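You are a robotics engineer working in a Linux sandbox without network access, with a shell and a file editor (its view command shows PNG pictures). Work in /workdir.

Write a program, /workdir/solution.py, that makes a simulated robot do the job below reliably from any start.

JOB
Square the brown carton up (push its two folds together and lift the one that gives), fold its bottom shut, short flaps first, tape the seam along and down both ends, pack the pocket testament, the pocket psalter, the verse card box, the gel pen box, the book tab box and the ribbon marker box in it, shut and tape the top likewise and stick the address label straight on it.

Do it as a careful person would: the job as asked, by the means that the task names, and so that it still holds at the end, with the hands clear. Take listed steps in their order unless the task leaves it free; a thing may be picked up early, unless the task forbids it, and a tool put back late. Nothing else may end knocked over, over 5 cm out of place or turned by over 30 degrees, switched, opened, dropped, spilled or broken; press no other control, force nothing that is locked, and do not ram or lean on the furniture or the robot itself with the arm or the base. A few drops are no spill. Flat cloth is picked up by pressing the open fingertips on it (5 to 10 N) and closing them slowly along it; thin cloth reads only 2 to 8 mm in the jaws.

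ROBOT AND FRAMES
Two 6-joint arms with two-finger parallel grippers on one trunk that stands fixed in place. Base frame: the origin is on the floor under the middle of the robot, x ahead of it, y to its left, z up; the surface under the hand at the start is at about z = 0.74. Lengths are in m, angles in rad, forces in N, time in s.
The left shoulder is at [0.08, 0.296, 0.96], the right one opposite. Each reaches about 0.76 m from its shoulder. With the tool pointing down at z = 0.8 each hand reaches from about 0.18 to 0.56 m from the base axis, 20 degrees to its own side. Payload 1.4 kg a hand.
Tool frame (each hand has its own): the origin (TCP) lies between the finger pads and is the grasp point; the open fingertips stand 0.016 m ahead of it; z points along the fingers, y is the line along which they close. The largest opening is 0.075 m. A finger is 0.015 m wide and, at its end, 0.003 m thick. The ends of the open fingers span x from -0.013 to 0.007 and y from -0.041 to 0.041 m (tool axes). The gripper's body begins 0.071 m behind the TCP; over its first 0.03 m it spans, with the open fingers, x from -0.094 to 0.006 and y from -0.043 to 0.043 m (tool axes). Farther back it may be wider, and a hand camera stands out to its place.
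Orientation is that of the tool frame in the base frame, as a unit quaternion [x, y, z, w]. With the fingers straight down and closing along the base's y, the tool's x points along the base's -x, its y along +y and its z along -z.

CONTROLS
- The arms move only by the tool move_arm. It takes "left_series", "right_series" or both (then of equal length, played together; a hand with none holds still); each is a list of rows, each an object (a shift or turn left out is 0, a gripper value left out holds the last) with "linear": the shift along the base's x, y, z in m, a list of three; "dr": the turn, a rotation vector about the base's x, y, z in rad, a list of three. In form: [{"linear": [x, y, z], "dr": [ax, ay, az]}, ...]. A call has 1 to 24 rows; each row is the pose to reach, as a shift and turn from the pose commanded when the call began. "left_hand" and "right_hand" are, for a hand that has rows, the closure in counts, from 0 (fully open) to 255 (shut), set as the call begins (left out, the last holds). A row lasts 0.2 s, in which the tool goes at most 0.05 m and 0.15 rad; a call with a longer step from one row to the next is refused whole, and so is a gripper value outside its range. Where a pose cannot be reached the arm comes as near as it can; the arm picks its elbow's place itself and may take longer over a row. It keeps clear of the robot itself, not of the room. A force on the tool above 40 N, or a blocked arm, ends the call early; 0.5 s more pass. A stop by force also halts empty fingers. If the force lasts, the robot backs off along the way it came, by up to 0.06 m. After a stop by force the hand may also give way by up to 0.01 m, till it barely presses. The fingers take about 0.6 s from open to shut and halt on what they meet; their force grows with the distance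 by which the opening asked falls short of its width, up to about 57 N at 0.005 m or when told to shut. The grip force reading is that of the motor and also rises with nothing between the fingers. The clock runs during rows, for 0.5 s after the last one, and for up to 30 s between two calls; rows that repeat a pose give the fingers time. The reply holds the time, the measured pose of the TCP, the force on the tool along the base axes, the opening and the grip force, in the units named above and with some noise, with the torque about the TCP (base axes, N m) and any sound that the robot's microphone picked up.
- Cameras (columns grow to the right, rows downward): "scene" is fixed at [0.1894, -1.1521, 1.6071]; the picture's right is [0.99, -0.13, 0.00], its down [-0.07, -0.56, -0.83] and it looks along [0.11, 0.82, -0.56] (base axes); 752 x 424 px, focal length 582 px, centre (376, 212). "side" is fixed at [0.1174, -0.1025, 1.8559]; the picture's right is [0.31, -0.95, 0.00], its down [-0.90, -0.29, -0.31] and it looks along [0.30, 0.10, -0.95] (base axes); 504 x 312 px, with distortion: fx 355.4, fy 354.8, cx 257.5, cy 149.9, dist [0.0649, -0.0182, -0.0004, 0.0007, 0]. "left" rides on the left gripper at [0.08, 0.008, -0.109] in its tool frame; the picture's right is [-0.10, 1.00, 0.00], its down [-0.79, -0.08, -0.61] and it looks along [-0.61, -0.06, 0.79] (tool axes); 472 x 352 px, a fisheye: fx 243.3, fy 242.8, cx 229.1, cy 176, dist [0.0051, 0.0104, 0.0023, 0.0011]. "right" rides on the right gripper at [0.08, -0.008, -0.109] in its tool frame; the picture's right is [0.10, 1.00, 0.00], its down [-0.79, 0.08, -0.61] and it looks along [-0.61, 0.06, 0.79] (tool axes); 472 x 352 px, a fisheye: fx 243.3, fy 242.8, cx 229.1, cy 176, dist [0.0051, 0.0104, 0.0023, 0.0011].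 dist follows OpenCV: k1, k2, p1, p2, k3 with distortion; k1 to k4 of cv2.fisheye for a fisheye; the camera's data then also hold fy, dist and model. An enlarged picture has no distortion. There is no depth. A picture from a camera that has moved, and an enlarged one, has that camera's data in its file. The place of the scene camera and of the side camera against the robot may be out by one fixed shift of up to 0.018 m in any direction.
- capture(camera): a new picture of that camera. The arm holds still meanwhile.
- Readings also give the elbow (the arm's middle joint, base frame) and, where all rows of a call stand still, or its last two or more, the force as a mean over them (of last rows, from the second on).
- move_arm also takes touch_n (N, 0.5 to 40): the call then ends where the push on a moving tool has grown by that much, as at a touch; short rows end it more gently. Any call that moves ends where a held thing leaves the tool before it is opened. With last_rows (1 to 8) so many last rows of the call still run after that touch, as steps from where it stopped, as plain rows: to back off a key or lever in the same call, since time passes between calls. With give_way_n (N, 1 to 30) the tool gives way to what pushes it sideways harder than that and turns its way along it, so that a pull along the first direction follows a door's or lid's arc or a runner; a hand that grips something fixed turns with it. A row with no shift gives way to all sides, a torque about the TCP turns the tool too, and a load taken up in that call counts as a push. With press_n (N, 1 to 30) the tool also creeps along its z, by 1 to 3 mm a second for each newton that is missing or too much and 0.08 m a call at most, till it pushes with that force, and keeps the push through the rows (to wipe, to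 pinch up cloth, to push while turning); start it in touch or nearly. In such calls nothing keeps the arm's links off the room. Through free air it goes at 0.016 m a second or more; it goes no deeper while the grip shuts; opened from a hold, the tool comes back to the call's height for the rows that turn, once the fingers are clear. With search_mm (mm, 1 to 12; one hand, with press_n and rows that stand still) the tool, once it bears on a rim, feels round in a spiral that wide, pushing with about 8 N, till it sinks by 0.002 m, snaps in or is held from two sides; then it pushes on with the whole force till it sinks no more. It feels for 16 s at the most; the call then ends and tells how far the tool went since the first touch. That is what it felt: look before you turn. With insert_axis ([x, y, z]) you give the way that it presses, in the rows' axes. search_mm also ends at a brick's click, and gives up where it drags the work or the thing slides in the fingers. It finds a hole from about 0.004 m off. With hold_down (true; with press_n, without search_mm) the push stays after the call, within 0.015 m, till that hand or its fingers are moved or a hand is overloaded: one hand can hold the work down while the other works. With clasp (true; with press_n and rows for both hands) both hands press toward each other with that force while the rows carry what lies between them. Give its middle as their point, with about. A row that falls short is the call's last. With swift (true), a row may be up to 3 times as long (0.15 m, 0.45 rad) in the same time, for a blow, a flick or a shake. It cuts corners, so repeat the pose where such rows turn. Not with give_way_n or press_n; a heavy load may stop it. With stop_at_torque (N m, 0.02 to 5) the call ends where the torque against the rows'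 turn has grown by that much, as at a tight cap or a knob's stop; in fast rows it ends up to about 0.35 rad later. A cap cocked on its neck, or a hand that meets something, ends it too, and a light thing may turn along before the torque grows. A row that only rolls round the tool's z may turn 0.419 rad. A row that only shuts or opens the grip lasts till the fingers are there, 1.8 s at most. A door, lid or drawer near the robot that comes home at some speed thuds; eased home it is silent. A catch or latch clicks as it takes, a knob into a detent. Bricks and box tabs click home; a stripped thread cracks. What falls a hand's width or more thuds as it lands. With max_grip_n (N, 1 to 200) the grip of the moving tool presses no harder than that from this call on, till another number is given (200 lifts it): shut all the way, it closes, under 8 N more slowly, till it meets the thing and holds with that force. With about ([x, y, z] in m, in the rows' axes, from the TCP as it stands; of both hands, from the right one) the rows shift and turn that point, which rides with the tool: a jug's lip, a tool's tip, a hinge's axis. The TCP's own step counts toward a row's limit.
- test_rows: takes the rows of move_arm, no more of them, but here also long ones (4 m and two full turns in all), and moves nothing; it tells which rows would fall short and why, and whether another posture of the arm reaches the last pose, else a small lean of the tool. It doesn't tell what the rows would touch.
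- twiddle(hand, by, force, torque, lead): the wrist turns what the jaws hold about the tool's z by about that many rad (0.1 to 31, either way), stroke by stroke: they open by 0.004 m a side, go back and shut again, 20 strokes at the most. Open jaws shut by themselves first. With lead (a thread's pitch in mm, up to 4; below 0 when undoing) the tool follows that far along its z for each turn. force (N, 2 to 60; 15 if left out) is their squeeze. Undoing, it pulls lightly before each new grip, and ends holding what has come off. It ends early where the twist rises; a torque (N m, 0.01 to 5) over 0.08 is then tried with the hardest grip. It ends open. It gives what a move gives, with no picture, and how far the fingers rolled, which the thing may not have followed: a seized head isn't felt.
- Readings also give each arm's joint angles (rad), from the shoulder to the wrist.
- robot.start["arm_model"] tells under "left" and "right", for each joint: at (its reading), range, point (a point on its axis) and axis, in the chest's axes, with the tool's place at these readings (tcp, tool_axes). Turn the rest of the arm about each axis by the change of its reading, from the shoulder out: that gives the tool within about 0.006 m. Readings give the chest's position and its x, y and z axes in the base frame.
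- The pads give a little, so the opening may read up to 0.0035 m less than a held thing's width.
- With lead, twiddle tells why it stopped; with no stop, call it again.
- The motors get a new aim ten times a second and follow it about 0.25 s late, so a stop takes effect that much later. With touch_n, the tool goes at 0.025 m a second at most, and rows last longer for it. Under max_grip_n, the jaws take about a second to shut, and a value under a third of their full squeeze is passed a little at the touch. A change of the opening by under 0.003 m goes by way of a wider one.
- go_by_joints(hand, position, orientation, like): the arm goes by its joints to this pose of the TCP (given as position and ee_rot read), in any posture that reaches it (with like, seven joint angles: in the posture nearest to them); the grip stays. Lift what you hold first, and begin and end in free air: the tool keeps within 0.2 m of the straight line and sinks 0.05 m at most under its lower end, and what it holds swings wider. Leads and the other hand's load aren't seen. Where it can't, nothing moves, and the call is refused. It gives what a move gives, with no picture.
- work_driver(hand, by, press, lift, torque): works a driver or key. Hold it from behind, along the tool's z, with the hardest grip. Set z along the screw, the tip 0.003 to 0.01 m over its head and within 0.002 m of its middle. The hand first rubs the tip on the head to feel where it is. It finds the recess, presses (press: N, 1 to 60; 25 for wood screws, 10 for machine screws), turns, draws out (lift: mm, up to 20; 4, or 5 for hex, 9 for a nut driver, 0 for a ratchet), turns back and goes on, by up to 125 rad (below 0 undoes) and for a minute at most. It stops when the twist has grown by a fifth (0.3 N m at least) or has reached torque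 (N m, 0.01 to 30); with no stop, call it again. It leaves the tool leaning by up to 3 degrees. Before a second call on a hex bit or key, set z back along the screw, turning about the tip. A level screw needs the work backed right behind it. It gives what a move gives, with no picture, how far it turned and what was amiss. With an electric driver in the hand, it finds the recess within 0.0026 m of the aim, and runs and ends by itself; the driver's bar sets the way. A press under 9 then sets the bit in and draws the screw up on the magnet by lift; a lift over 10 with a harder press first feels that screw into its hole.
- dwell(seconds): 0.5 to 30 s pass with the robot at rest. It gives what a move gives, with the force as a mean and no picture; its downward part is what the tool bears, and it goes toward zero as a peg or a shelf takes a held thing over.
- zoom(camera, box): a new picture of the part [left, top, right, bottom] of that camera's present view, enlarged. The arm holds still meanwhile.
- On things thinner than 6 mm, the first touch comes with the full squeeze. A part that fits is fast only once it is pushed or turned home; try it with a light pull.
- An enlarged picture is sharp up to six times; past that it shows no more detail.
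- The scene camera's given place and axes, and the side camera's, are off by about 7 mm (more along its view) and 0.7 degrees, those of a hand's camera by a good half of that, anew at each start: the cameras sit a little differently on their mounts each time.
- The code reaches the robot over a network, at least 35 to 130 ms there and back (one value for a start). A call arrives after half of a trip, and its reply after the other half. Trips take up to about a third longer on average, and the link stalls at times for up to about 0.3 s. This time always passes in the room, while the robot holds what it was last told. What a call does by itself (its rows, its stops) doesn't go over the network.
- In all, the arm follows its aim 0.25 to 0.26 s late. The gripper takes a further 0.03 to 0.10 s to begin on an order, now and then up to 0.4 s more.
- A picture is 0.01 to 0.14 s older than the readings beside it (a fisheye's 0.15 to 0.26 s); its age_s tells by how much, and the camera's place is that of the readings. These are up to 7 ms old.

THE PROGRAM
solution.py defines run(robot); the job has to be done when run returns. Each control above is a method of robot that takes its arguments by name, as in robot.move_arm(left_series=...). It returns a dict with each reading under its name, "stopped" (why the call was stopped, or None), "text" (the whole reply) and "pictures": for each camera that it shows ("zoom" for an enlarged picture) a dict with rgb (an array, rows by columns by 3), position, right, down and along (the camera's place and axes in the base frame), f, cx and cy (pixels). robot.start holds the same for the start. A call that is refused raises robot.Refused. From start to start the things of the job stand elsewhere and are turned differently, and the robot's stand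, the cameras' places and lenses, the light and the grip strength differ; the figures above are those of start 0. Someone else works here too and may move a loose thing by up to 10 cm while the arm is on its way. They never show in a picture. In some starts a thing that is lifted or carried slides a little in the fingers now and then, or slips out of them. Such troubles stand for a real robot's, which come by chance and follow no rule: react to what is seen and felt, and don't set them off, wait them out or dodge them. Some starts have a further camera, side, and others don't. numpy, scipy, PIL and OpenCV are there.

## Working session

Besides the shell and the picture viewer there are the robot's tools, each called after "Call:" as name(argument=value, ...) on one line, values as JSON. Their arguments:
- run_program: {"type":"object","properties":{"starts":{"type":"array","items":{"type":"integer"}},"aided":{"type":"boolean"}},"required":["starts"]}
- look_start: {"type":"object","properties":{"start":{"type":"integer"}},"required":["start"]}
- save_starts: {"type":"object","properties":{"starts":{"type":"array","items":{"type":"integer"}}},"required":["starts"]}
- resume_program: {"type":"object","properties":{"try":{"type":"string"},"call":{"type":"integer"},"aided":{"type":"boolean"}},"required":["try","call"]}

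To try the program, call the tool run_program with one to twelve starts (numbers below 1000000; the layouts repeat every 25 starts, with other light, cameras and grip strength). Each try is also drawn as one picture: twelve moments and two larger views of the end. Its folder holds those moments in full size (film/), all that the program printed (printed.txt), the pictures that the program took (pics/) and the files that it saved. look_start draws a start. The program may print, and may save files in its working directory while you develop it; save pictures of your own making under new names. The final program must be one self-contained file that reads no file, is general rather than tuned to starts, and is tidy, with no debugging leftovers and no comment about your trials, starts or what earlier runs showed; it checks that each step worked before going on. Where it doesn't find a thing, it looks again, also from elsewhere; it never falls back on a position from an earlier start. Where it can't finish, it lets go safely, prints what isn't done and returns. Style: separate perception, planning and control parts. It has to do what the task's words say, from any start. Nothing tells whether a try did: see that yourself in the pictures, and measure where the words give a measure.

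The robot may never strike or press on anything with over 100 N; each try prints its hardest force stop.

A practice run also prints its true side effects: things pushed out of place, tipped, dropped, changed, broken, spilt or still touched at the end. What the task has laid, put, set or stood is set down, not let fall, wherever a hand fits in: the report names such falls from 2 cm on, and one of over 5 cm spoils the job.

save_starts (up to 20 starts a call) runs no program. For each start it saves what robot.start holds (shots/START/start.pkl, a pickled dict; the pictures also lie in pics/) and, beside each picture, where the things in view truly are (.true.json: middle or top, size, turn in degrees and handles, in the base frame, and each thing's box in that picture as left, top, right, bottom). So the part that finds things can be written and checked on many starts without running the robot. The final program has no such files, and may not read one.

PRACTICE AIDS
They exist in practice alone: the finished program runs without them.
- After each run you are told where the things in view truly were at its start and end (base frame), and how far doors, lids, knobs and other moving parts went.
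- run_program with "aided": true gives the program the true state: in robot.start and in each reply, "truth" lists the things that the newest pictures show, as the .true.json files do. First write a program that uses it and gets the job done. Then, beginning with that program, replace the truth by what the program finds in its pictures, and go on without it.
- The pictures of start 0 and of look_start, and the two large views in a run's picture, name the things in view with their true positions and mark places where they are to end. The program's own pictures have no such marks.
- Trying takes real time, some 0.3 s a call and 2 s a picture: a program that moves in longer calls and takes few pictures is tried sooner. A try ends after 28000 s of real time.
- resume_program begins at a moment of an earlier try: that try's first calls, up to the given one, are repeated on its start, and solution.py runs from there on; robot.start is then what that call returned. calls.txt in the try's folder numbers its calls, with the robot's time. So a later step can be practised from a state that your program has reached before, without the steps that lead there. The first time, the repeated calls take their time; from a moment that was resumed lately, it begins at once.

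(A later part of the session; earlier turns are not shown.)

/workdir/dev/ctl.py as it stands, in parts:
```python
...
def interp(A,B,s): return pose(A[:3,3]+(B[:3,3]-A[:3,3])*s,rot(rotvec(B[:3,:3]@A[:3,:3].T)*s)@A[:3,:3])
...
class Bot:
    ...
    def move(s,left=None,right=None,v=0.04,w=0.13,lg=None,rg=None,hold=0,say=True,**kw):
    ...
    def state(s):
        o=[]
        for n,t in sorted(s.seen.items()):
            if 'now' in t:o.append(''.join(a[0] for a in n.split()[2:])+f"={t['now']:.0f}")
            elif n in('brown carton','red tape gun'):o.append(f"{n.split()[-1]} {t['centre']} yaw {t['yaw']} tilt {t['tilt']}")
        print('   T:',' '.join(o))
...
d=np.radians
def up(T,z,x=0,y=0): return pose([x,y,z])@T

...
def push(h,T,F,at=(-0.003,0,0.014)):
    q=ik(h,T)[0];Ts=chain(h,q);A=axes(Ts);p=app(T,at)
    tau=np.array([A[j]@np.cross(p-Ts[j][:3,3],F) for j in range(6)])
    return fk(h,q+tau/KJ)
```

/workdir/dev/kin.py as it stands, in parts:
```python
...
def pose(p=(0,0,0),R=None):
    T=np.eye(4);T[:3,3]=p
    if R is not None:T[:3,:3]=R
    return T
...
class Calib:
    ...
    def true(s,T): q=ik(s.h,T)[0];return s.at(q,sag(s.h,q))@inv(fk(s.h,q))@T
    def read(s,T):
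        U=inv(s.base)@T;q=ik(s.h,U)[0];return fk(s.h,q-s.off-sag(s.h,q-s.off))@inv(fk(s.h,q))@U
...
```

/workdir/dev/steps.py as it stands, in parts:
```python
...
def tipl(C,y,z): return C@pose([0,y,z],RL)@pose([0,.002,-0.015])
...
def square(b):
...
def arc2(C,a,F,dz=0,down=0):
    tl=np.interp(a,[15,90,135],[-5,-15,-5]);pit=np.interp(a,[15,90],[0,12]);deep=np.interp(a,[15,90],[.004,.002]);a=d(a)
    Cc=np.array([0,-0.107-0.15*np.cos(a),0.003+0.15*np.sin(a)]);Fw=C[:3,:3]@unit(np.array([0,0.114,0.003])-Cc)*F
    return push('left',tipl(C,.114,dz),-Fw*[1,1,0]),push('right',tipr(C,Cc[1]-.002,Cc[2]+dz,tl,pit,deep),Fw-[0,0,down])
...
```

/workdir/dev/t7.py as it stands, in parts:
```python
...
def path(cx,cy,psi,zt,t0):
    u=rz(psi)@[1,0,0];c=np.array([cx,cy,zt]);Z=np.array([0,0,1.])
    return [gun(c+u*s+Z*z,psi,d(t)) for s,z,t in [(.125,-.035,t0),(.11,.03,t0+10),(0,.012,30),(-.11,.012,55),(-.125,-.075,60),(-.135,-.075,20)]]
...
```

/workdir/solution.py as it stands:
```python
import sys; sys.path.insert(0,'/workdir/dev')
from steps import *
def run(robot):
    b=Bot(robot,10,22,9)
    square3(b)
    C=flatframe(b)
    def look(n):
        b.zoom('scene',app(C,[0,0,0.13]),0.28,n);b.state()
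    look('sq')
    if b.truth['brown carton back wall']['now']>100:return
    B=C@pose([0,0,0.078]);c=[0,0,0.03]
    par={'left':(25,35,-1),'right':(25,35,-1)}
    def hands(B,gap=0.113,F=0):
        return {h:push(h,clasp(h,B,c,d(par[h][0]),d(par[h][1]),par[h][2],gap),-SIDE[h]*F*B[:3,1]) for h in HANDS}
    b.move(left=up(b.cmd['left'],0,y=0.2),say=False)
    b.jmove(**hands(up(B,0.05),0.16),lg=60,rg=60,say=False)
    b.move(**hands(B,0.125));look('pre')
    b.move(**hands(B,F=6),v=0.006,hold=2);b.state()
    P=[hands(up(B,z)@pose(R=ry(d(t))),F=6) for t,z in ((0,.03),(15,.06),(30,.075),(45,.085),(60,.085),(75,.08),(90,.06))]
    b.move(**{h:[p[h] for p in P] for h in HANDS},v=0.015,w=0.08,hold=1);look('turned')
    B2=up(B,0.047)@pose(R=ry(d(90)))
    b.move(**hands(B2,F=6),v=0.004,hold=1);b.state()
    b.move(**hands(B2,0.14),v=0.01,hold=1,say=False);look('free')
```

View /workdir/view/a.png

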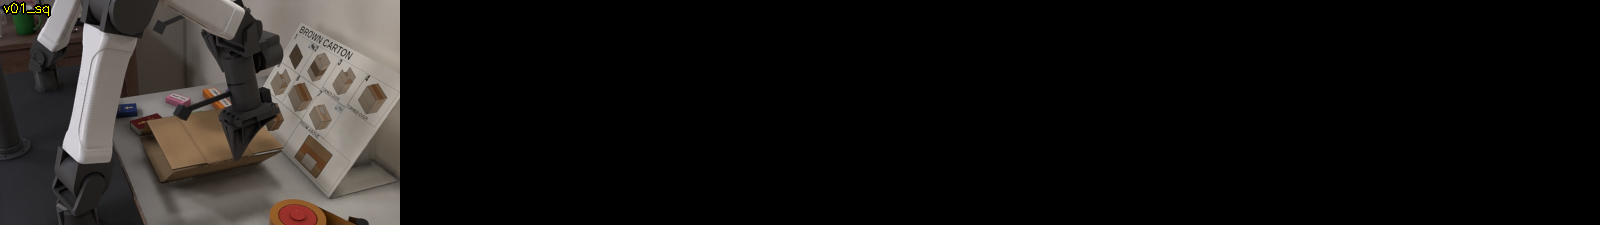

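```bash
cd /workdir; ls; wc -l dev/*.py solution.py
```

```text
dev
pics
runs
shots
solution.py
start0
tools
view
  101 dev/ctl.py
   64 dev/kin.py
   45 dev/steps.py
   33 dev/t1.py
   28 dev/t2.py
   23 dev/t3.py
   17 dev/t4.py
   15 dev/t5.py
    9 dev/t6.py
   18 dev/t7.py
   19 dev/t8.py
   18 dev/t9.py
   85 dev/vis.py
   23 solution.py
  498 total
```

```bash
cd /workdir; cat dev/kin.py dev/ctl.py dev/steps.py solution.py
```

```text
import numpy as np
from scipy.spatial.transform import Rotation
SIDE={'left':1.0,'right':-1.0}
LO=np.array([-2.583,-1.536,0.035-np.pi/2,-1.536,-1.536,-2.059]);HI=np.array([3.019,2.059,3.054-np.pi/2,1.536,1.536,2.059])
def rx(a): c,s=np.cos(a),np.sin(a); return np.array([[1,0,0],[0,c,-s],[0,s,c]])
def ry(a): c,s=np.cos(a),np.sin(a); return np.array([[c,0,s],[0,1,0],[-s,0,c]])
def rz(a): c,s=np.cos(a),np.sin(a); return np.array([[c,-s,0],[s,c,0],[0,0,1]])
def rot(v): return Rotation.from_rotvec(v).as_matrix()
def rotvec(R): return Rotation.from_matrix(R).as_rotvec()
def unit(v): v=np.asarray(v,float); return v/np.linalg.norm(v)
def pose(p=(0,0,0),R=None):
    T=np.eye(4);T[:3,3]=p
    if R is not None:T[:3,:3]=R
    return T
def inv(T): return pose(-T[:3,:3].T@T[:3,3],T[:3,:3].T)
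def app(T,X): return np.asarray(X,float)@T[:3,:3].T+T[:3,3]
def frame(z,x):
    z=unit(z);x=np.asarray(x,float);x=unit(x-z*(x@z));return np.c_[x,np.cross(z,x),z]
TOOL=np.array([[0,0,1.],[0,1,0],[-1,0,0]])
TIP=np.array([0.1663,0,-0.044])
def canon(hand,j):
    s=-SIDE[hand]
    return np.array([s*j[0],j[1],j[3]-np.pi/2,j[4],s*(j[5]-np.pi/2),s*j[6]])
def chain(hand,q):
    T=[pose([0.06,0.3*SIDE[hand],0.96],rz(q[0]))]
    for p,R in [((0.02,0,0),ry(q[1])),((0,0,0.264),ry(q[2])),((0.245,0,0.06),ry(q[3])),((0.074,0,0),rz(-q[4])),((0,0,0),rx(q[5])),(TIP,TOOL)]:
        T.append(T[-1]@pose(p,R))
    return T
def fk(hand,q): return chain(hand,q)[-1]
def wrap(a): return (a+np.pi)%(2*np.pi)-np.pi
def ik(hand,T):
    """joint angles and the smallest margin to a limit (rad; negative when out of reach)"""
    R=T[:3,:3]@TOOL.T
    w=T[:3,3]-R@TIP-[0.06,0.3*SIDE[hand],0.96]
    q1=np.arctan2(w[1],w[0]);M=rz(-q1)@R;a=M[:,0]
    q5=-np.arcsin(np.clip(a[1],-1,1));ph=np.arctan2(-a[2],a[0])
    N=rz(q5)@ry(-ph)@M;q6=np.arctan2(N[2,1],N[1,1])
    r=np.hypot(w[0],w[1])-0.02-0.074*np.cos(ph);z=w[2]+0.074*np.sin(ph)
    l1,l2=0.264,np.hypot(0.245,0.06);d=np.hypot(r,z)
    e=np.arccos(np.clip((d*d-l1*l1-l2*l2)/(2*l1*l2),-1,1))
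    q2=np.arctan2(r,z)-np.arctan2(l2*np.sin(e),l1+l2*np.cos(e))
    q3=e-np.arctan2(0.245,0.06)
    q=np.array([q1,q2,q3,wrap(ph-q2-q3),q5,q6])
    return q,min((q-LO).min(),(HI-q).min(),(l1+l2-d)*10)
DOWN=frame([0,0,-1],[-1,0,0])
MASS=[(1,[0,0,.13],1.4),(2,[.12,0,.05],1.0),(3,[.05,0,.02],.45),(4,[.03,0,0],.4),(5,[.08,0,0],.6)]
def axes(T): return np.array([T[0][:3,2],T[1][:3,1],T[2][:3,1],T[3][:3,1],-T[4][:3,2],T[5][:3,0]])
def grav(h,q):
    T=chain(h,q);A=axes(T);O=np.array([t[:3,3] for t in T[:6]]);t=np.zeros(6)
    for i,c,m in MASS:
        r=app(T[i],c)-O[:i+1];t[:i+1]+=9.81*m*(A[:i+1,1]*r[:,0]-A[:i+1,0]*r[:,1])
    return t
FLEX=np.radians([0,.1,.1,.5,.7,0]);BACK=np.radians([0,.25,.1,.1,.1,0])
def sag(h,q): g=grav(h,q);return FLEX*g+BACK*np.tanh(g/0.05)
class Calib:
    def __init__(s,h,x=None):
        s.h=h;s.x=x=np.zeros(18) if x is None else x
        o=np.array([0.06,0.3*SIDE[h],0.96])
        s.off=x[:6];s.base=pose(o+x[6:9],rot(x[9:12]))@pose(-o);s.mount=pose(x[12:15],rot(x[15:18]))
    def at(s,q,sg): return s.base@fk(s.h,q+s.off+sg)
    def true(s,T): q=ik(s.h,T)[0];return s.at(q,sag(s.h,q))@inv(fk(s.h,q))@T
    def read(s,T):
        U=inv(s.base)@T;q=ik(s.h,U)[0];return fk(s.h,q-s.off-sag(s.h,q-s.off))@inv(fk(s.h,q))@U
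PRIOR=np.r_[np.radians([1,1,1,3,3,3]),[.012]*3,np.radians([.6,.6,.01]),[.004]*3,np.radians([.4]*3)]
import numpy as np,cv2,pickle,glob,copy
from kin import *
np.set_printoptions(precision=4,suppress=True,linewidth=200)
HANDS=('left','right')
def interp(A,B,s): return pose(A[:3,3]+(B[:3,3]-A[:3,3])*s,rot(rotvec(B[:3,:3]@A[:3,:3].T)*s)@A[:3,:3])
def project(p,X):
    c=(np.atleast_2d(X)-p['position'])@np.c_[p['right'],p['down'],p['along']]
    if p.get('model')=='fisheye':
        r=np.hypot(c[:,0],c[:,1]);th=np.arctan2(r,c[:,2]);k=p['dist']
        d=th*(1+k[0]*th**2+k[1]*th**4+k[2]*th**6+k[3]*th**8)
        return np.c_[p['cx']+p['f']*d*c[:,0]/r,p['cy']+p['fy']*d*c[:,1]/r]
    return np.c_[p['cx']+p['f']*c[:,0]/c[:,2],p['cy']+p['f']*c[:,1]/c[:,2]]
class Bot:
    def __init__(s,robot,start,run=None,call=None):
        s.cal={h:Calib(h,x) for h,x in pickle.load(open(f'/workdir/dev/cal{start}.pkl','rb')).items()}
        s.log=[];s.robot=robot;s.r=robot.start;s.n=0
        s.cams=dict(robot.start['pictures'])
        if 'left_position' not in s.r: s.r=robot.dwell(seconds=0.5);s.n+=1
        s.cmd={h:s.T(h) for h in HANDS};s.truth={t['name']:t for t in robot.start.get('truth',[])};s.k=0;s.hist={};s.mem={};s.seen=dict(s.truth)
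        if run:
            s.hist=pickle.load(open(glob.glob(f'/workdir/runs/{run:03d}_start{start}*/hist.pkl')[0],'rb'))
            s.hist={k:v for k,v in s.hist.items() if k<=call};s.n+=call
            s.cmd,t,s.mem=copy.deepcopy(s.hist[max(s.hist)]);t.update(s.truth);s.truth=t
    def note(s):
        s.hist[s.n]=copy.deepcopy((s.cmd,s.truth,s.mem));pickle.dump(s.hist,open('hist.pkl','wb'))
    def T(s,h): return s.cal[h].true(s.Tr(h))
    def Tr(s,h): return pose(s.r[h+'_position'],Rotation.from_quat(s.r[h+'_ee_rot']).as_matrix())
    def q(s,h): return canon(h,s.r[h+'_joint angles'])
    def F(s,h): return np.array(s.r[h+'_ft_force'])
    def move(s,left=None,right=None,v=0.04,w=0.13,lg=None,rg=None,hold=0,say=True,**kw):
        P={h:([p] if isinstance(p,np.ndarray) else list(p)) for h,p in (('left',left),('right',right)) if p is not None}
        for h,g in (('left',lg),('right',rg)):
            if g is not None:
                kw[h+'_hand']=int(g)
                if h not in P:P[h]=[s.cmd[h]]*max([1]+[len(p) for p in P.values()])
        rd={};rows={h:[] for h in P};cur={h:s.cmd[h] for h in P}
        for i in range(len(next(iter(P.values())))):
            n=max(int(np.ceil(max(np.linalg.norm(P[h][i][:3,3]-cur[h][:3,3])/v,np.linalg.norm(rotvec(P[h][i][:3,:3]@cur[h][:3,:3].T))/w,1e-6))) for h in P)
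            for h in P:
                rows[h]+=[interp(cur[h],P[h][i],(k+1)/n) for k in range(n)];cur[h]=P[h][i]
        for h in P:
            rows[h]+=[cur[h]]*hold
            rd[h]=[s.cal[h].read(T) for T in rows[h]]
            m=[ik(h,T) for T in rd[h]];k=int(np.argmin([a[1] for a in m]))
            if m[k][1]<0.005: print('  !! margin',h,k,len(m),np.degrees(m[k][0]).round(),round(m[k][1],3))
            for i,(q,mg) in enumerate(m):
                if mg<0.005: rd[h][i]=fk(h,np.clip(q,LO+.005,HI-.005));rows[h][i]=s.cal[h].true(rd[h][i])
        N=len(next(iter(rows.values())))
        for a in range(0,N,24):
            c0={h:s.cal[h].read(s.cmd[h]) for h in P}
            arg={h+'_series':[{'linear':(T[:3,3]-c0[h][:3,3]).tolist(),'dr':rotvec(T[:3,:3]@c0[h][:3,:3].T).tolist()} for T in rd[h][a:a+24]] for h in P}
            s.r=s.robot.move_arm(**arg,**kw);s.n+=1
            for h in P:s.cmd[h]=rows[h][a:a+24][-1]
            if s.r['stopped']:break
        if not s.r['stopped']:
            for h in P: s.log.append((h,ik(h,s.cal[h].read(s.cmd[h]))[0],ik(h,s.Tr(h))[0],s.F(h),np.array(s.r[h+'_ft_torque'])))
            pickle.dump(s.log,open('log.pkl','wb'))
        if say:
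            for h in P: print(f"#{s.n} t={s.r['time']} {h[0]} p={s.T(h)[:3,3]} e={np.round((s.T(h)[:3,3]-s.cmd[h][:3,3])*1000,1)} er={np.round(np.degrees(rotvec(s.T(h)[:3,:3]@s.cmd[h][:3,:3].T)),1)} F={s.F(h)} w={s.r[h+'_gripper_width']}")
        extra=[l for l in s.r['text'].split('\n') if not l.startswith(('left_','right_','time','chest','stops so','left joints','right joints'))]
        if extra: print('   TEXT',extra)
        if s.r['stopped']:
            for h in P:s.cmd[h]=s.T(h)
        if s.r.get('truth'): s.seen={t['name']:t for t in s.r['truth']};s.truth.update(s.seen)
        s.note()
        return s.r['stopped']
    def keep(s,r,key,name):
        s.n+=1;s.seen={t['name']:t for t in r.get('truth',[])};s.truth.update(s.seen)
        p=r['pictures'][key]
        if name:
            s.k+=1;cv2.imwrite(f'v{s.k:02d}_{name}.png',p['rgb'][:,:,::-1])
        s.note()
        return p
    def cap(s,cam,name=None):
        p=s.keep(s.robot.capture(camera=cam),cam,name);s.cams[cam]=p;return p
    def zoom(s,cam,X,rad,name=None):
        X=np.asarray(X,float)
        if cam not in s.cams or cam in HANDS: s.cap(cam)
        p=s.cams[cam];u=project(p,X)[0];r=rad*p['f']/np.linalg.norm(X-p['position']);h,w=p['rgb'].shape[:2]
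        box=[int(max(0,u[0]-r)),int(max(0,u[1]-r)),int(min(w,u[0]+r)),int(min(h,u[1]+r))]
        return s.keep(s.robot.zoom(camera=cam,box=box),'zoom',name)
    def state(s):
        o=[]
        for n,t in sorted(s.seen.items()):
            if 'now' in t:o.append(''.join(a[0] for a in n.split()[2:])+f"={t['now']:.0f}")
            elif n in('brown carton','red tape gun'):o.append(f"{n.split()[-1]} {t['centre']} yaw {t['yaw']} tilt {t['tilt']}")
        print('   T:',' '.join(o))
    def jmove(s,left=None,right=None,**kw):
        G={h:T for h,T in(('left',left),('right',right)) if T is not None}
        Q={h:(ik(h,s.cal[h].read(s.cmd[h]))[0],ik(h,s.cal[h].read(T))[0]) for h,T in G.items()}
        n=int(max(np.abs(b-a).max() for a,b in Q.values())/0.08)+1
        return s.move(**{h:[s.cal[h].true(fk(h,a+(b-a)*(k+1)/n)) for k in range(n)] for h,(a,b) in Q.items()},**kw)
    def dwell(s,t): s.r=s.robot.dwell(seconds=t);s.n+=1
d=np.radians
def up(T,z,x=0,y=0): return pose([x,y,z])@T

KJ=np.array([250,80,80,13,13.7,12.])
def push(h,T,F,at=(-0.003,0,0.014)):
    q=ik(h,T)[0];Ts=chain(h,q);A=axes(Ts);p=app(T,at)
    tau=np.array([A[j]@np.cross(p-Ts[j][:3,3],F) for j in range(6)])
    return fk(h,q+tau/KJ)
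from ctl import *
RL=rx(d(-35))@DOWN
def flatframe(b):
    c=b.truth['brown carton'];return pose([*c['centre'][:2],0.74],rz(np.radians(c['yaw']+90)))
def tipl(C,y,z): return C@pose([0,y,z],RL)@pose([0,.002,-0.015])
def tipr(C,y,z,t=0,pit=0,deep=0): return C@pose([0,y,z],rx(d(t))@ry(d(-pit))@DOWN)@pose([0,-.003-deep*.18,-0.015+deep])
def square(b):
    C=b.mem['C']=flatframe(b)
    b.move(left=tipl(C,.125,.04),right=tipr(C,-.275,.05),lg=255,rg=255,say=False)
    b.move(left=tipl(C,.114,.012),right=tipr(C,-.272,.004),v=0.02,say=False)
    b.move(left=tipl(C,.114,-.001),v=0.004,hold=1,say=False)
    b.move(right=tipr(C,-.253,.004),v=0.005,hold=1,say=False)
    def hold(z,F):
        u=unit([0,.37,-z-.005]);Fw=C[:3,:3]@u*F
        return dict(left=push('left',tipl(C,.114,0),-Fw),right=push('right',tipr(C,-.256,.004+z,-5),Fw))
    b.move(**hold(0,6),v=0.008,say=False)
    for F in (14,20,24,28,32):
        b.move(**hold(0.025,F),v=0.01,w=0.05,say=False)
        if b.seen['brown carton left wall']['now']>4:break
    print('crack',F)
def arc2(C,a,F,dz=0,down=0):
    tl=np.interp(a,[15,90,135],[-5,-15,-5]);pit=np.interp(a,[15,90],[0,12]);deep=np.interp(a,[15,90],[.004,.002]);a=d(a)
    Cc=np.array([0,-0.107-0.15*np.cos(a),0.003+0.15*np.sin(a)]);Fw=C[:3,:3]@unit(np.array([0,0.114,0.003])-Cc)*F
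    return push('left',tipl(C,.114,dz),-Fw*[1,1,0]),push('right',tipr(C,Cc[1]-.002,Cc[2]+dz,tl,pit,deep),Fw-[0,0,down])
def square2(b):
    C=b.mem['C'];C1=pose([C[0,3],min(C[1,3]-0.04,0),0.74])
    P=[arc2(interp(C,C1,np.interp(a,[55,85],[0,1])),a,np.interp(a,[15,30,50],[18,12,5]),np.interp(a,[45,55,85,95],[0,.01,.01,0])) for a in np.arange(15,96,2.5)]
    b.move(left=[p[0] for p in P],right=[p[1] for p in P],v=0.012,hold=2);b.state()
    b.mem['C']=C1;b.note()
def square3(b):
    C=b.mem['C']
    b.move(right=arc2(C,98,2,down=7)[1],hold=1);b.state()
    def top(a,F,dz=0):
        return push('left',C@pose([0,-0.04-0.15*np.cos(d(a)),0.0065+0.15*np.sin(d(a))+dz],rx(d(-20))@ry(d(-10))@DOWN)@pose([-.005,0,-.015]),np.array([0,0,-F]))
    b.move(left=[up(b.cmd['left'],0.015,y=0.015),up(b.cmd['left'],0.17,y=0.07),top(102,0,.02)],say=False);b.state()
    b.move(left=top(102,12),v=0.008,hold=1);b.state()
    b.move(right=up(b.cmd['right'],0.0,y=-0.09),v=0.02,say=False);b.state()
    for a0 in (102,119):
        b.move(left=[top(a,12) for a in a0+np.arange(1,6)*3.4],v=0.012,hold=1);b.state()
    b.move(left=[top(a,np.interp(a,[90,135],[3,6])) for a in np.arange(135,89,-5)],v=0.015);b.state()
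    b.move(left=top(90,0,.04),v=0.015,say=False);b.state()
def clasp(h,B,c,ph,g,flip,gap=0.113):
    s=SIDE[h];e=np.array([np.cos(ph),0,-np.sin(ph)]);n=np.array([0,-s,0.])
    z=n*np.cos(g)+e*np.sin(g);x=flip*(e*np.cos(g)-n*np.sin(g))
    return B@pose(np.array(c)-n*gap,frame(z,x))@pose([0.006 if flip>0 else -0.006,0,-0.015])
import sys; sys.path.insert(0,'/workdir/dev')
from steps import *
def run(robot):
    b=Bot(robot,10,22,9)
    square3(b)
    C=flatframe(b)
    def look(n):
        b.zoom('scene',app(C,[0,0,0.13]),0.28,n);b.state()
    look('sq')
    if b.truth['brown carton back wall']['now']>100:return
    B=C@pose([0,0,0.078]);c=[0,0,0.03]
    par={'left':(25,35,-1),'right':(25,35,-1)}
    def hands(B,gap=0.113,F=0):
        return {h:push(h,clasp(h,B,c,d(par[h][0]),d(par[h][1]),par[h][2],gap),-SIDE[h]*F*B[:3,1]) for h in HANDS}
    b.move(left=up(b.cmd['left'],0,y=0.2),say=False)
    b.jmove(**hands(up(B,0.05),0.16),lg=60,rg=60,say=False)
    b.move(**hands(B,0.125));look('pre')
    b.move(**hands(B,F=6),v=0.006,hold=2);b.state()
    P=[hands(up(B,z)@pose(R=ry(d(t))),F=6) for t,z in ((0,.03),(15,.06),(30,.075),(45,.085),(60,.085),(75,.08),(90,.06))]
    b.move(**{h:[p[h] for p in P] for h in HANDS},v=0.015,w=0.08,hold=1);look('turned')
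    B2=up(B,0.047)@pose(R=ry(d(90)))
    b.move(**hands(B2,F=6),v=0.004,hold=1);b.state()
    b.move(**hands(B2,0.14),v=0.01,hold=1,say=False);look('free')
```

View /workdir/start0/pics/000_scene.png

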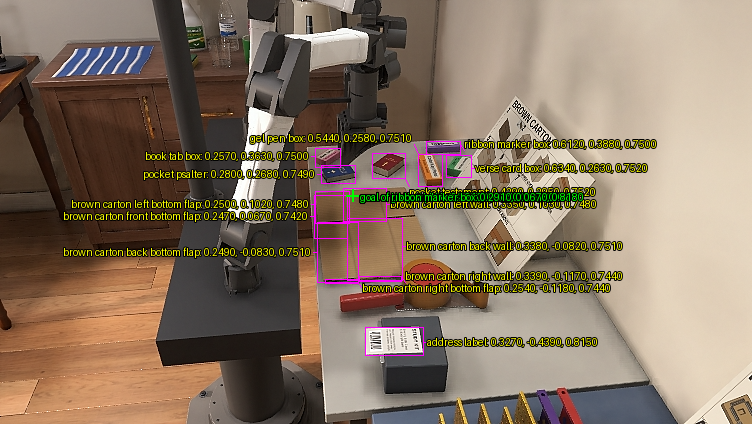

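```bash
cd /workdir; cat runs/015_start10/solution.py; cat runs/015_start10/printed.txt | cut -c1-250; ls runs view; cat tools/v
```

```text
import sys; sys.path.insert(0,'/workdir/dev')
from steps import *
def run(robot):
    b=Bot(robot,10,14,10)
    C=b.mem['C'];S=C@pose([0,-0.13,0])@inv(C)
    b.move(left=up(b.cmd['left'],0.012),right=up(b.cmd['right'],0.015),v=0.01);b.state()
    b.move(left=S@b.cmd['left'],right=S@b.cmd['right'],v=0.015);b.state()
    b.move(left=up(b.cmd['left'],-0.012),right=up(b.cmd['right'],-0.015),v=0.01);b.state()
    C=b.mem['C']=S@C;tip=tipin(C)
    def look(n):
        b.zoom('scene',app(C,[0,0.03,0.08]),0.2,n);b.state()
    def over(a):
        a=d(a);Cc=np.array([0,-0.106-0.15*np.cos(a),0.003+0.15*np.sin(a)])
        F=np.array([0,np.sin(a),np.cos(a)])*2.6*a+np.array([0,np.cos(a),-np.sin(a)])*np.interp(a,d([90,130,170]),[7,5,1])
        R=rx(d(np.interp(a,d([90,170]),[-15,0])))@ry(d(-12))@DOWN
        return push('right',tip(*(Cc+R@[0,-0.0056,0.008]),R),C[:3,:3]@F)
    b.move(right=[over(a) for a in (90,95)],v=0.01,hold=1);look('a')
    b.move(left=up(b.cmd['left'],0.02,y=0.04),v=0.01,say=False);b.move(left=up(b.cmd['left'],0.12,y=0.2),say=False);b.state()
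    for a0,a1 in ((95,115),(115,135),(135,155),(155,170)):
        st=b.move(right=[over(a) for a in range(a0,a1+1,5)],v=0.012,hold=1);look('a')
        if st:break
    b.move(right=[over(a) for a in range(a1,119,-5)],v=0.012);b.state()
    b.move(right=up(b.cmd['right'],0.06,y=-0.12),v=0.01,hold=3);look('rel')
#11 t=20.0 l p=[0.4065 0.1124 0.764 ] e=[ 1.4  5.3 -4.8] er=[ 1.3 -0.7 -0.3] F=[ 3.2  1.1 -4.2] w=0.0002
#11 t=20.0 r p=[ 0.3684 -0.1097  0.9139] e=[-1.7 -7.6  2.1] er=[-2.   0.3  0.6] F=[-5.9 -6.2 -1.5] w=0.0002
   T: carton [0.389, -0.007, 0.749] yaw -99.0 tilt 1 bw=88 lbf=-0 ltf=0 lw=92 rbf=-0 rtf=-0 rw=92
#12 t=22.4 l p=[ 0.3824 -0.0174  0.7656] e=[-0.1  3.6 -3.2] er=[ 1.2 -0.3 -0.5] F=[-7.5  5.9  1.5] w=0.0002
#12 t=22.4 r p=[ 0.3456 -0.2353  0.9116] e=[-1.9 -5.2 -0.3] er=[-1.3  0.8 -0. ] F=[5.5 1.6 0.6] w=0.0002
   T: carton [0.366, -0.138, 0.749] yaw -100.0 tilt 3 bw=84 lbf=-0 ltf=0 lw=96 rbf=-0 rtf=-0 rw=96
#13 t=23.4 l p=[ 0.3826 -0.0177  0.7564] e=[ 0.1  3.2 -0.3] er=[ 1.2 -0.4 -0.5] F=[0.8 1.8 1.2] w=0.0002
#13 t=23.4 r p=[ 0.3422 -0.2442  0.9066] e=[ -5.2 -14.1   9.8] er=[-4.   0.7  1.2] F=[-1.7 -1.  22.7] w=0.0002
   T: carton [0.367, -0.138, 0.743] yaw -100.0 tilt 1 bw=90 lbf=-0 ltf=0 lw=90 rbf=-0 rtf=-0 rw=90
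#14 t=24.7 r p=[ 0.3413 -0.2401  0.9027] e=[ -3.9 -22.3  13.5] er=[-7.   0.   1.9] F=[-1.2 -2.8 26.4] w=0.0002
   T: carton [0.367, -0.138, 0.743] yaw -100.0 tilt 1 bw=89 lbf=-0 ltf=0 lw=91 rbf=-0 rtf=-0 rw=91
   T: carton [0.367, -0.138, 0.742] yaw -100.0 tilt 0 bbf=0 btf=0 bw=90 rbf=-0 rtf=-0 rw=90 gun [0.426, -0.351, 0.769] yaw 0.0 tilt 0
#19 t=30.0 r p=[ 0.3543 -0.1688  0.877 ] e=[4.  5.7 2.3] er=[ 1.5 -1.1 -0.3] F=[-0.6  1.2  5.1] w=0.0002
   T: carton [0.362, -0.153, 0.742] yaw -100.0 tilt 0 bbf=0 btf=0 bw=51 fbf=1 rbf=-0 rtf=-0 rw=129
#21 t=32.1 r p=[ 0.3507 -0.1576  0.8594] e=[ -2.6 -18.1  16. ] er=[-4.7 -0.   1.8] F=[ 2.8 -0.1 38. ] w=0.0002
   T: carton [0.36, -0.156, 0.742] yaw -100.0 tilt 0 bbf=0 btf=0 bw=45 fbf=1 rbf=-0 rtf=-0 rw=135
#23 t=33.3 r p=[ 0.3521 -0.1602  0.8657] e=[ -3.1 -45.1  65.8] er=[-8.7 -0.4  2.2] F=[-2.2 -1.  15.5] w=0.0002
   TEXT ['stopped in row 3 (right hand): the force on the tool passed its limit at 47 N (the readings are from after the stop); the commanded pose is now the measured one']
   T: carton [0.358, -0.159, 0.742] yaw -100.0 tilt 0 bbf=0 btf=0 bw=45 fbf=1 rbf=-0 rtf=-0 rw=135
#25 t=34.5 r p=[ 0.3502 -0.163   0.8654] e=[-1.   1.9 -2.9] er=[-6.2 -0.6  3.3] F=[-1.6  0.2 14.4] w=0.0002
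   TEXT ['stopped in row 4 (right hand): the force on the tool passed its limit at 54 N (the readings are from after the stop); the commanded pose is now the measured one']
   T: carton [0.356, -0.161, 0.742] yaw -99.0 tilt 0 bbf=0 btf=0 bw=45 fbf=1 rbf=-0 rtf=0 rw=135
#26 t=38.5 r p=[ 0.3496 -0.2789  0.9186] e=[-0.6  4.1 -6.8] er=[ 1.4  1.  -0.8] F=[ 0.4  0.  -1.4] w=0.0002
   T: carton [0.354, -0.177, 0.742] yaw -91.0 tilt 0 bbf=0 btf=0 bw=90 rbf=-0 rtf=2 rw=90 gun [0.426, -0.353, 0.769] yaw 0.0 tilt 0
runs:
003_start0
004_start0
005_start4
006_start10
006_start4
007_start10
008_start10
009_start10
010_start10
011_start10
012_start10
013_start10
014_start10
015_start10
016_start10
017_start10
018_start10
019_start10
020_start10
020_start4
021_start10
022_start10
023_start10

view:
a.png
b.png
#!/bin/bash
# v cols width [glob] [run] : montage of the pictures saved by a run
d=${4:+$(ls -d /workdir/runs/${4}_*)}; d=${d:-$(ls -d /workdir/runs/* | sort -V | tail -1)}
python3 /workdir/tools/mont.py a $1 $2 $(eval ls $d/${3:-v*}.png)
```

```bash
cd /workdir; python3 - <<'E'
s=open('dev/steps.py').read()
i=s.index('def square3');j=s.index('def clasp')
s=s[:i]+'''def fork(C,a,t,lift=0,back=0,w=0.05,pit=10):
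    # upper fingertip over the top wall, lower one against the right wall
    a=d(a);Cc=np.array([0,-0.110-0.15*np.cos(a),0.005+0.15*np.sin(a)])
    R=rx(d(t))@ry(d(-pit))@DOWN
    return C@pose(Cc+[0,0.045-back,lift],R)@pose([-.004,-w/2,-.015])
def square3(b):
    C=b.mem['C'];C1=pose([C[0,3],min(C[1,3]-0.04,0),0.74])
    P=[arc2(C,a,np.interp(a,[15,30,50],[18,12,5])) for a in np.arange(15,76,5)]+[arc2(C,a,1) for a in np.arange(70,29,-10)]
    b.move(left=[p[0] for p in P],right=[p[1] for p in P],v=0.016,say=False);b.state()
    b.move(right=[up(b.cmd['right'],0,y=-0.015),up(b.cmd['right'],0.04,y=-0.015)],say=False);b.state()
    a0=b.seen['brown carton left wall']['now']
    b.move(right=fork(C,a0,25,.04,.01),rg=85,say=False)
    b.move(right=fork(C,a0,25,.005,.01),v=.02,say=False);b.state()
    def both(C,a,dz):
        Fw=C[:3,:3]@[0,np.interp(a,[30,50,90],[2,6,4]),0]
        return push('left',tipl(C,.114,dz),-Fw),push('right',fork(C,a,25,.005+dz,np.interp(a,[60,90],[-.008,0])),Fw)
    P=[both(interp(C,C1,np.interp(a,[60,90],[0,1])),a,np.interp(a,[50,60,90,100],[0,.008,.008,0])) for a in np.arange(a0,101,2.5)]
    b.move(left=[p[0] for p in P],right=[p[1] for p in P],v=0.012,hold=1);b.state()
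    C=b.mem['C']=C1
    def over(a,Fz,Fy=0): return push('right',fork(C,a,np.interp(a,[100,135],[25,10])),np.array([0,Fy,-Fz]))
    b.move(right=over(101,13,2.5),v=.005,hold=1);b.state()
    b.move(left=[up(b.cmd['left'],0.015,y=0.015),up(b.cmd['left'],0.1,y=0.05),up(b.cmd['left'],0.14,y=0.16)],say=False);b.state()
    b.move(right=[over(a,np.interp(a,[100,135],[13,10]),np.interp(a,[100,120],[2.5,0])) for a in np.arange(103,137,3)],v=0.012,hold=1);b.state()
    b.move(right=[over(a,np.interp(a,[90,135],[1,5])) for a in np.arange(135,89,-5)],v=0.015);b.state()
    b.move(right=up(b.cmd['right'],0.04,y=-0.02),v=0.015,say=False);b.state()
'''+s[j:]
open('dev/steps.py','w').write(s)
E
cat > solution.py <<'E'
import sys; sys.path.insert(0,'/workdir/dev')
from steps import *
def run(robot):
    c=[t for t in robot.start['truth'] if t['name']=='brown carton'][0]
    b=Bot(robot,10 if abs(c['yaw']+99)<3 else 4)
    square(b);square3(b)
E
python3 - <<'E'
import json,glob
for s in (4,10):
    f=glob.glob(f'/workdir/shots/{s}/pics/*scene*.true.json')[0]
    t=json.load(open(f));t=t['things'] if isinstance(t,dict) and 'things' in t else t
    print([ (a['name'],a.get('centre'),a.get('yaw')) for a in t if a['name'] in('brown carton','red tape gun')])
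E
```

```text
[('brown carton', [0.387, 0.07, 0.742], -90.0)]
[('brown carton', [0.387, -0.009, 0.742], -100.0)]
```

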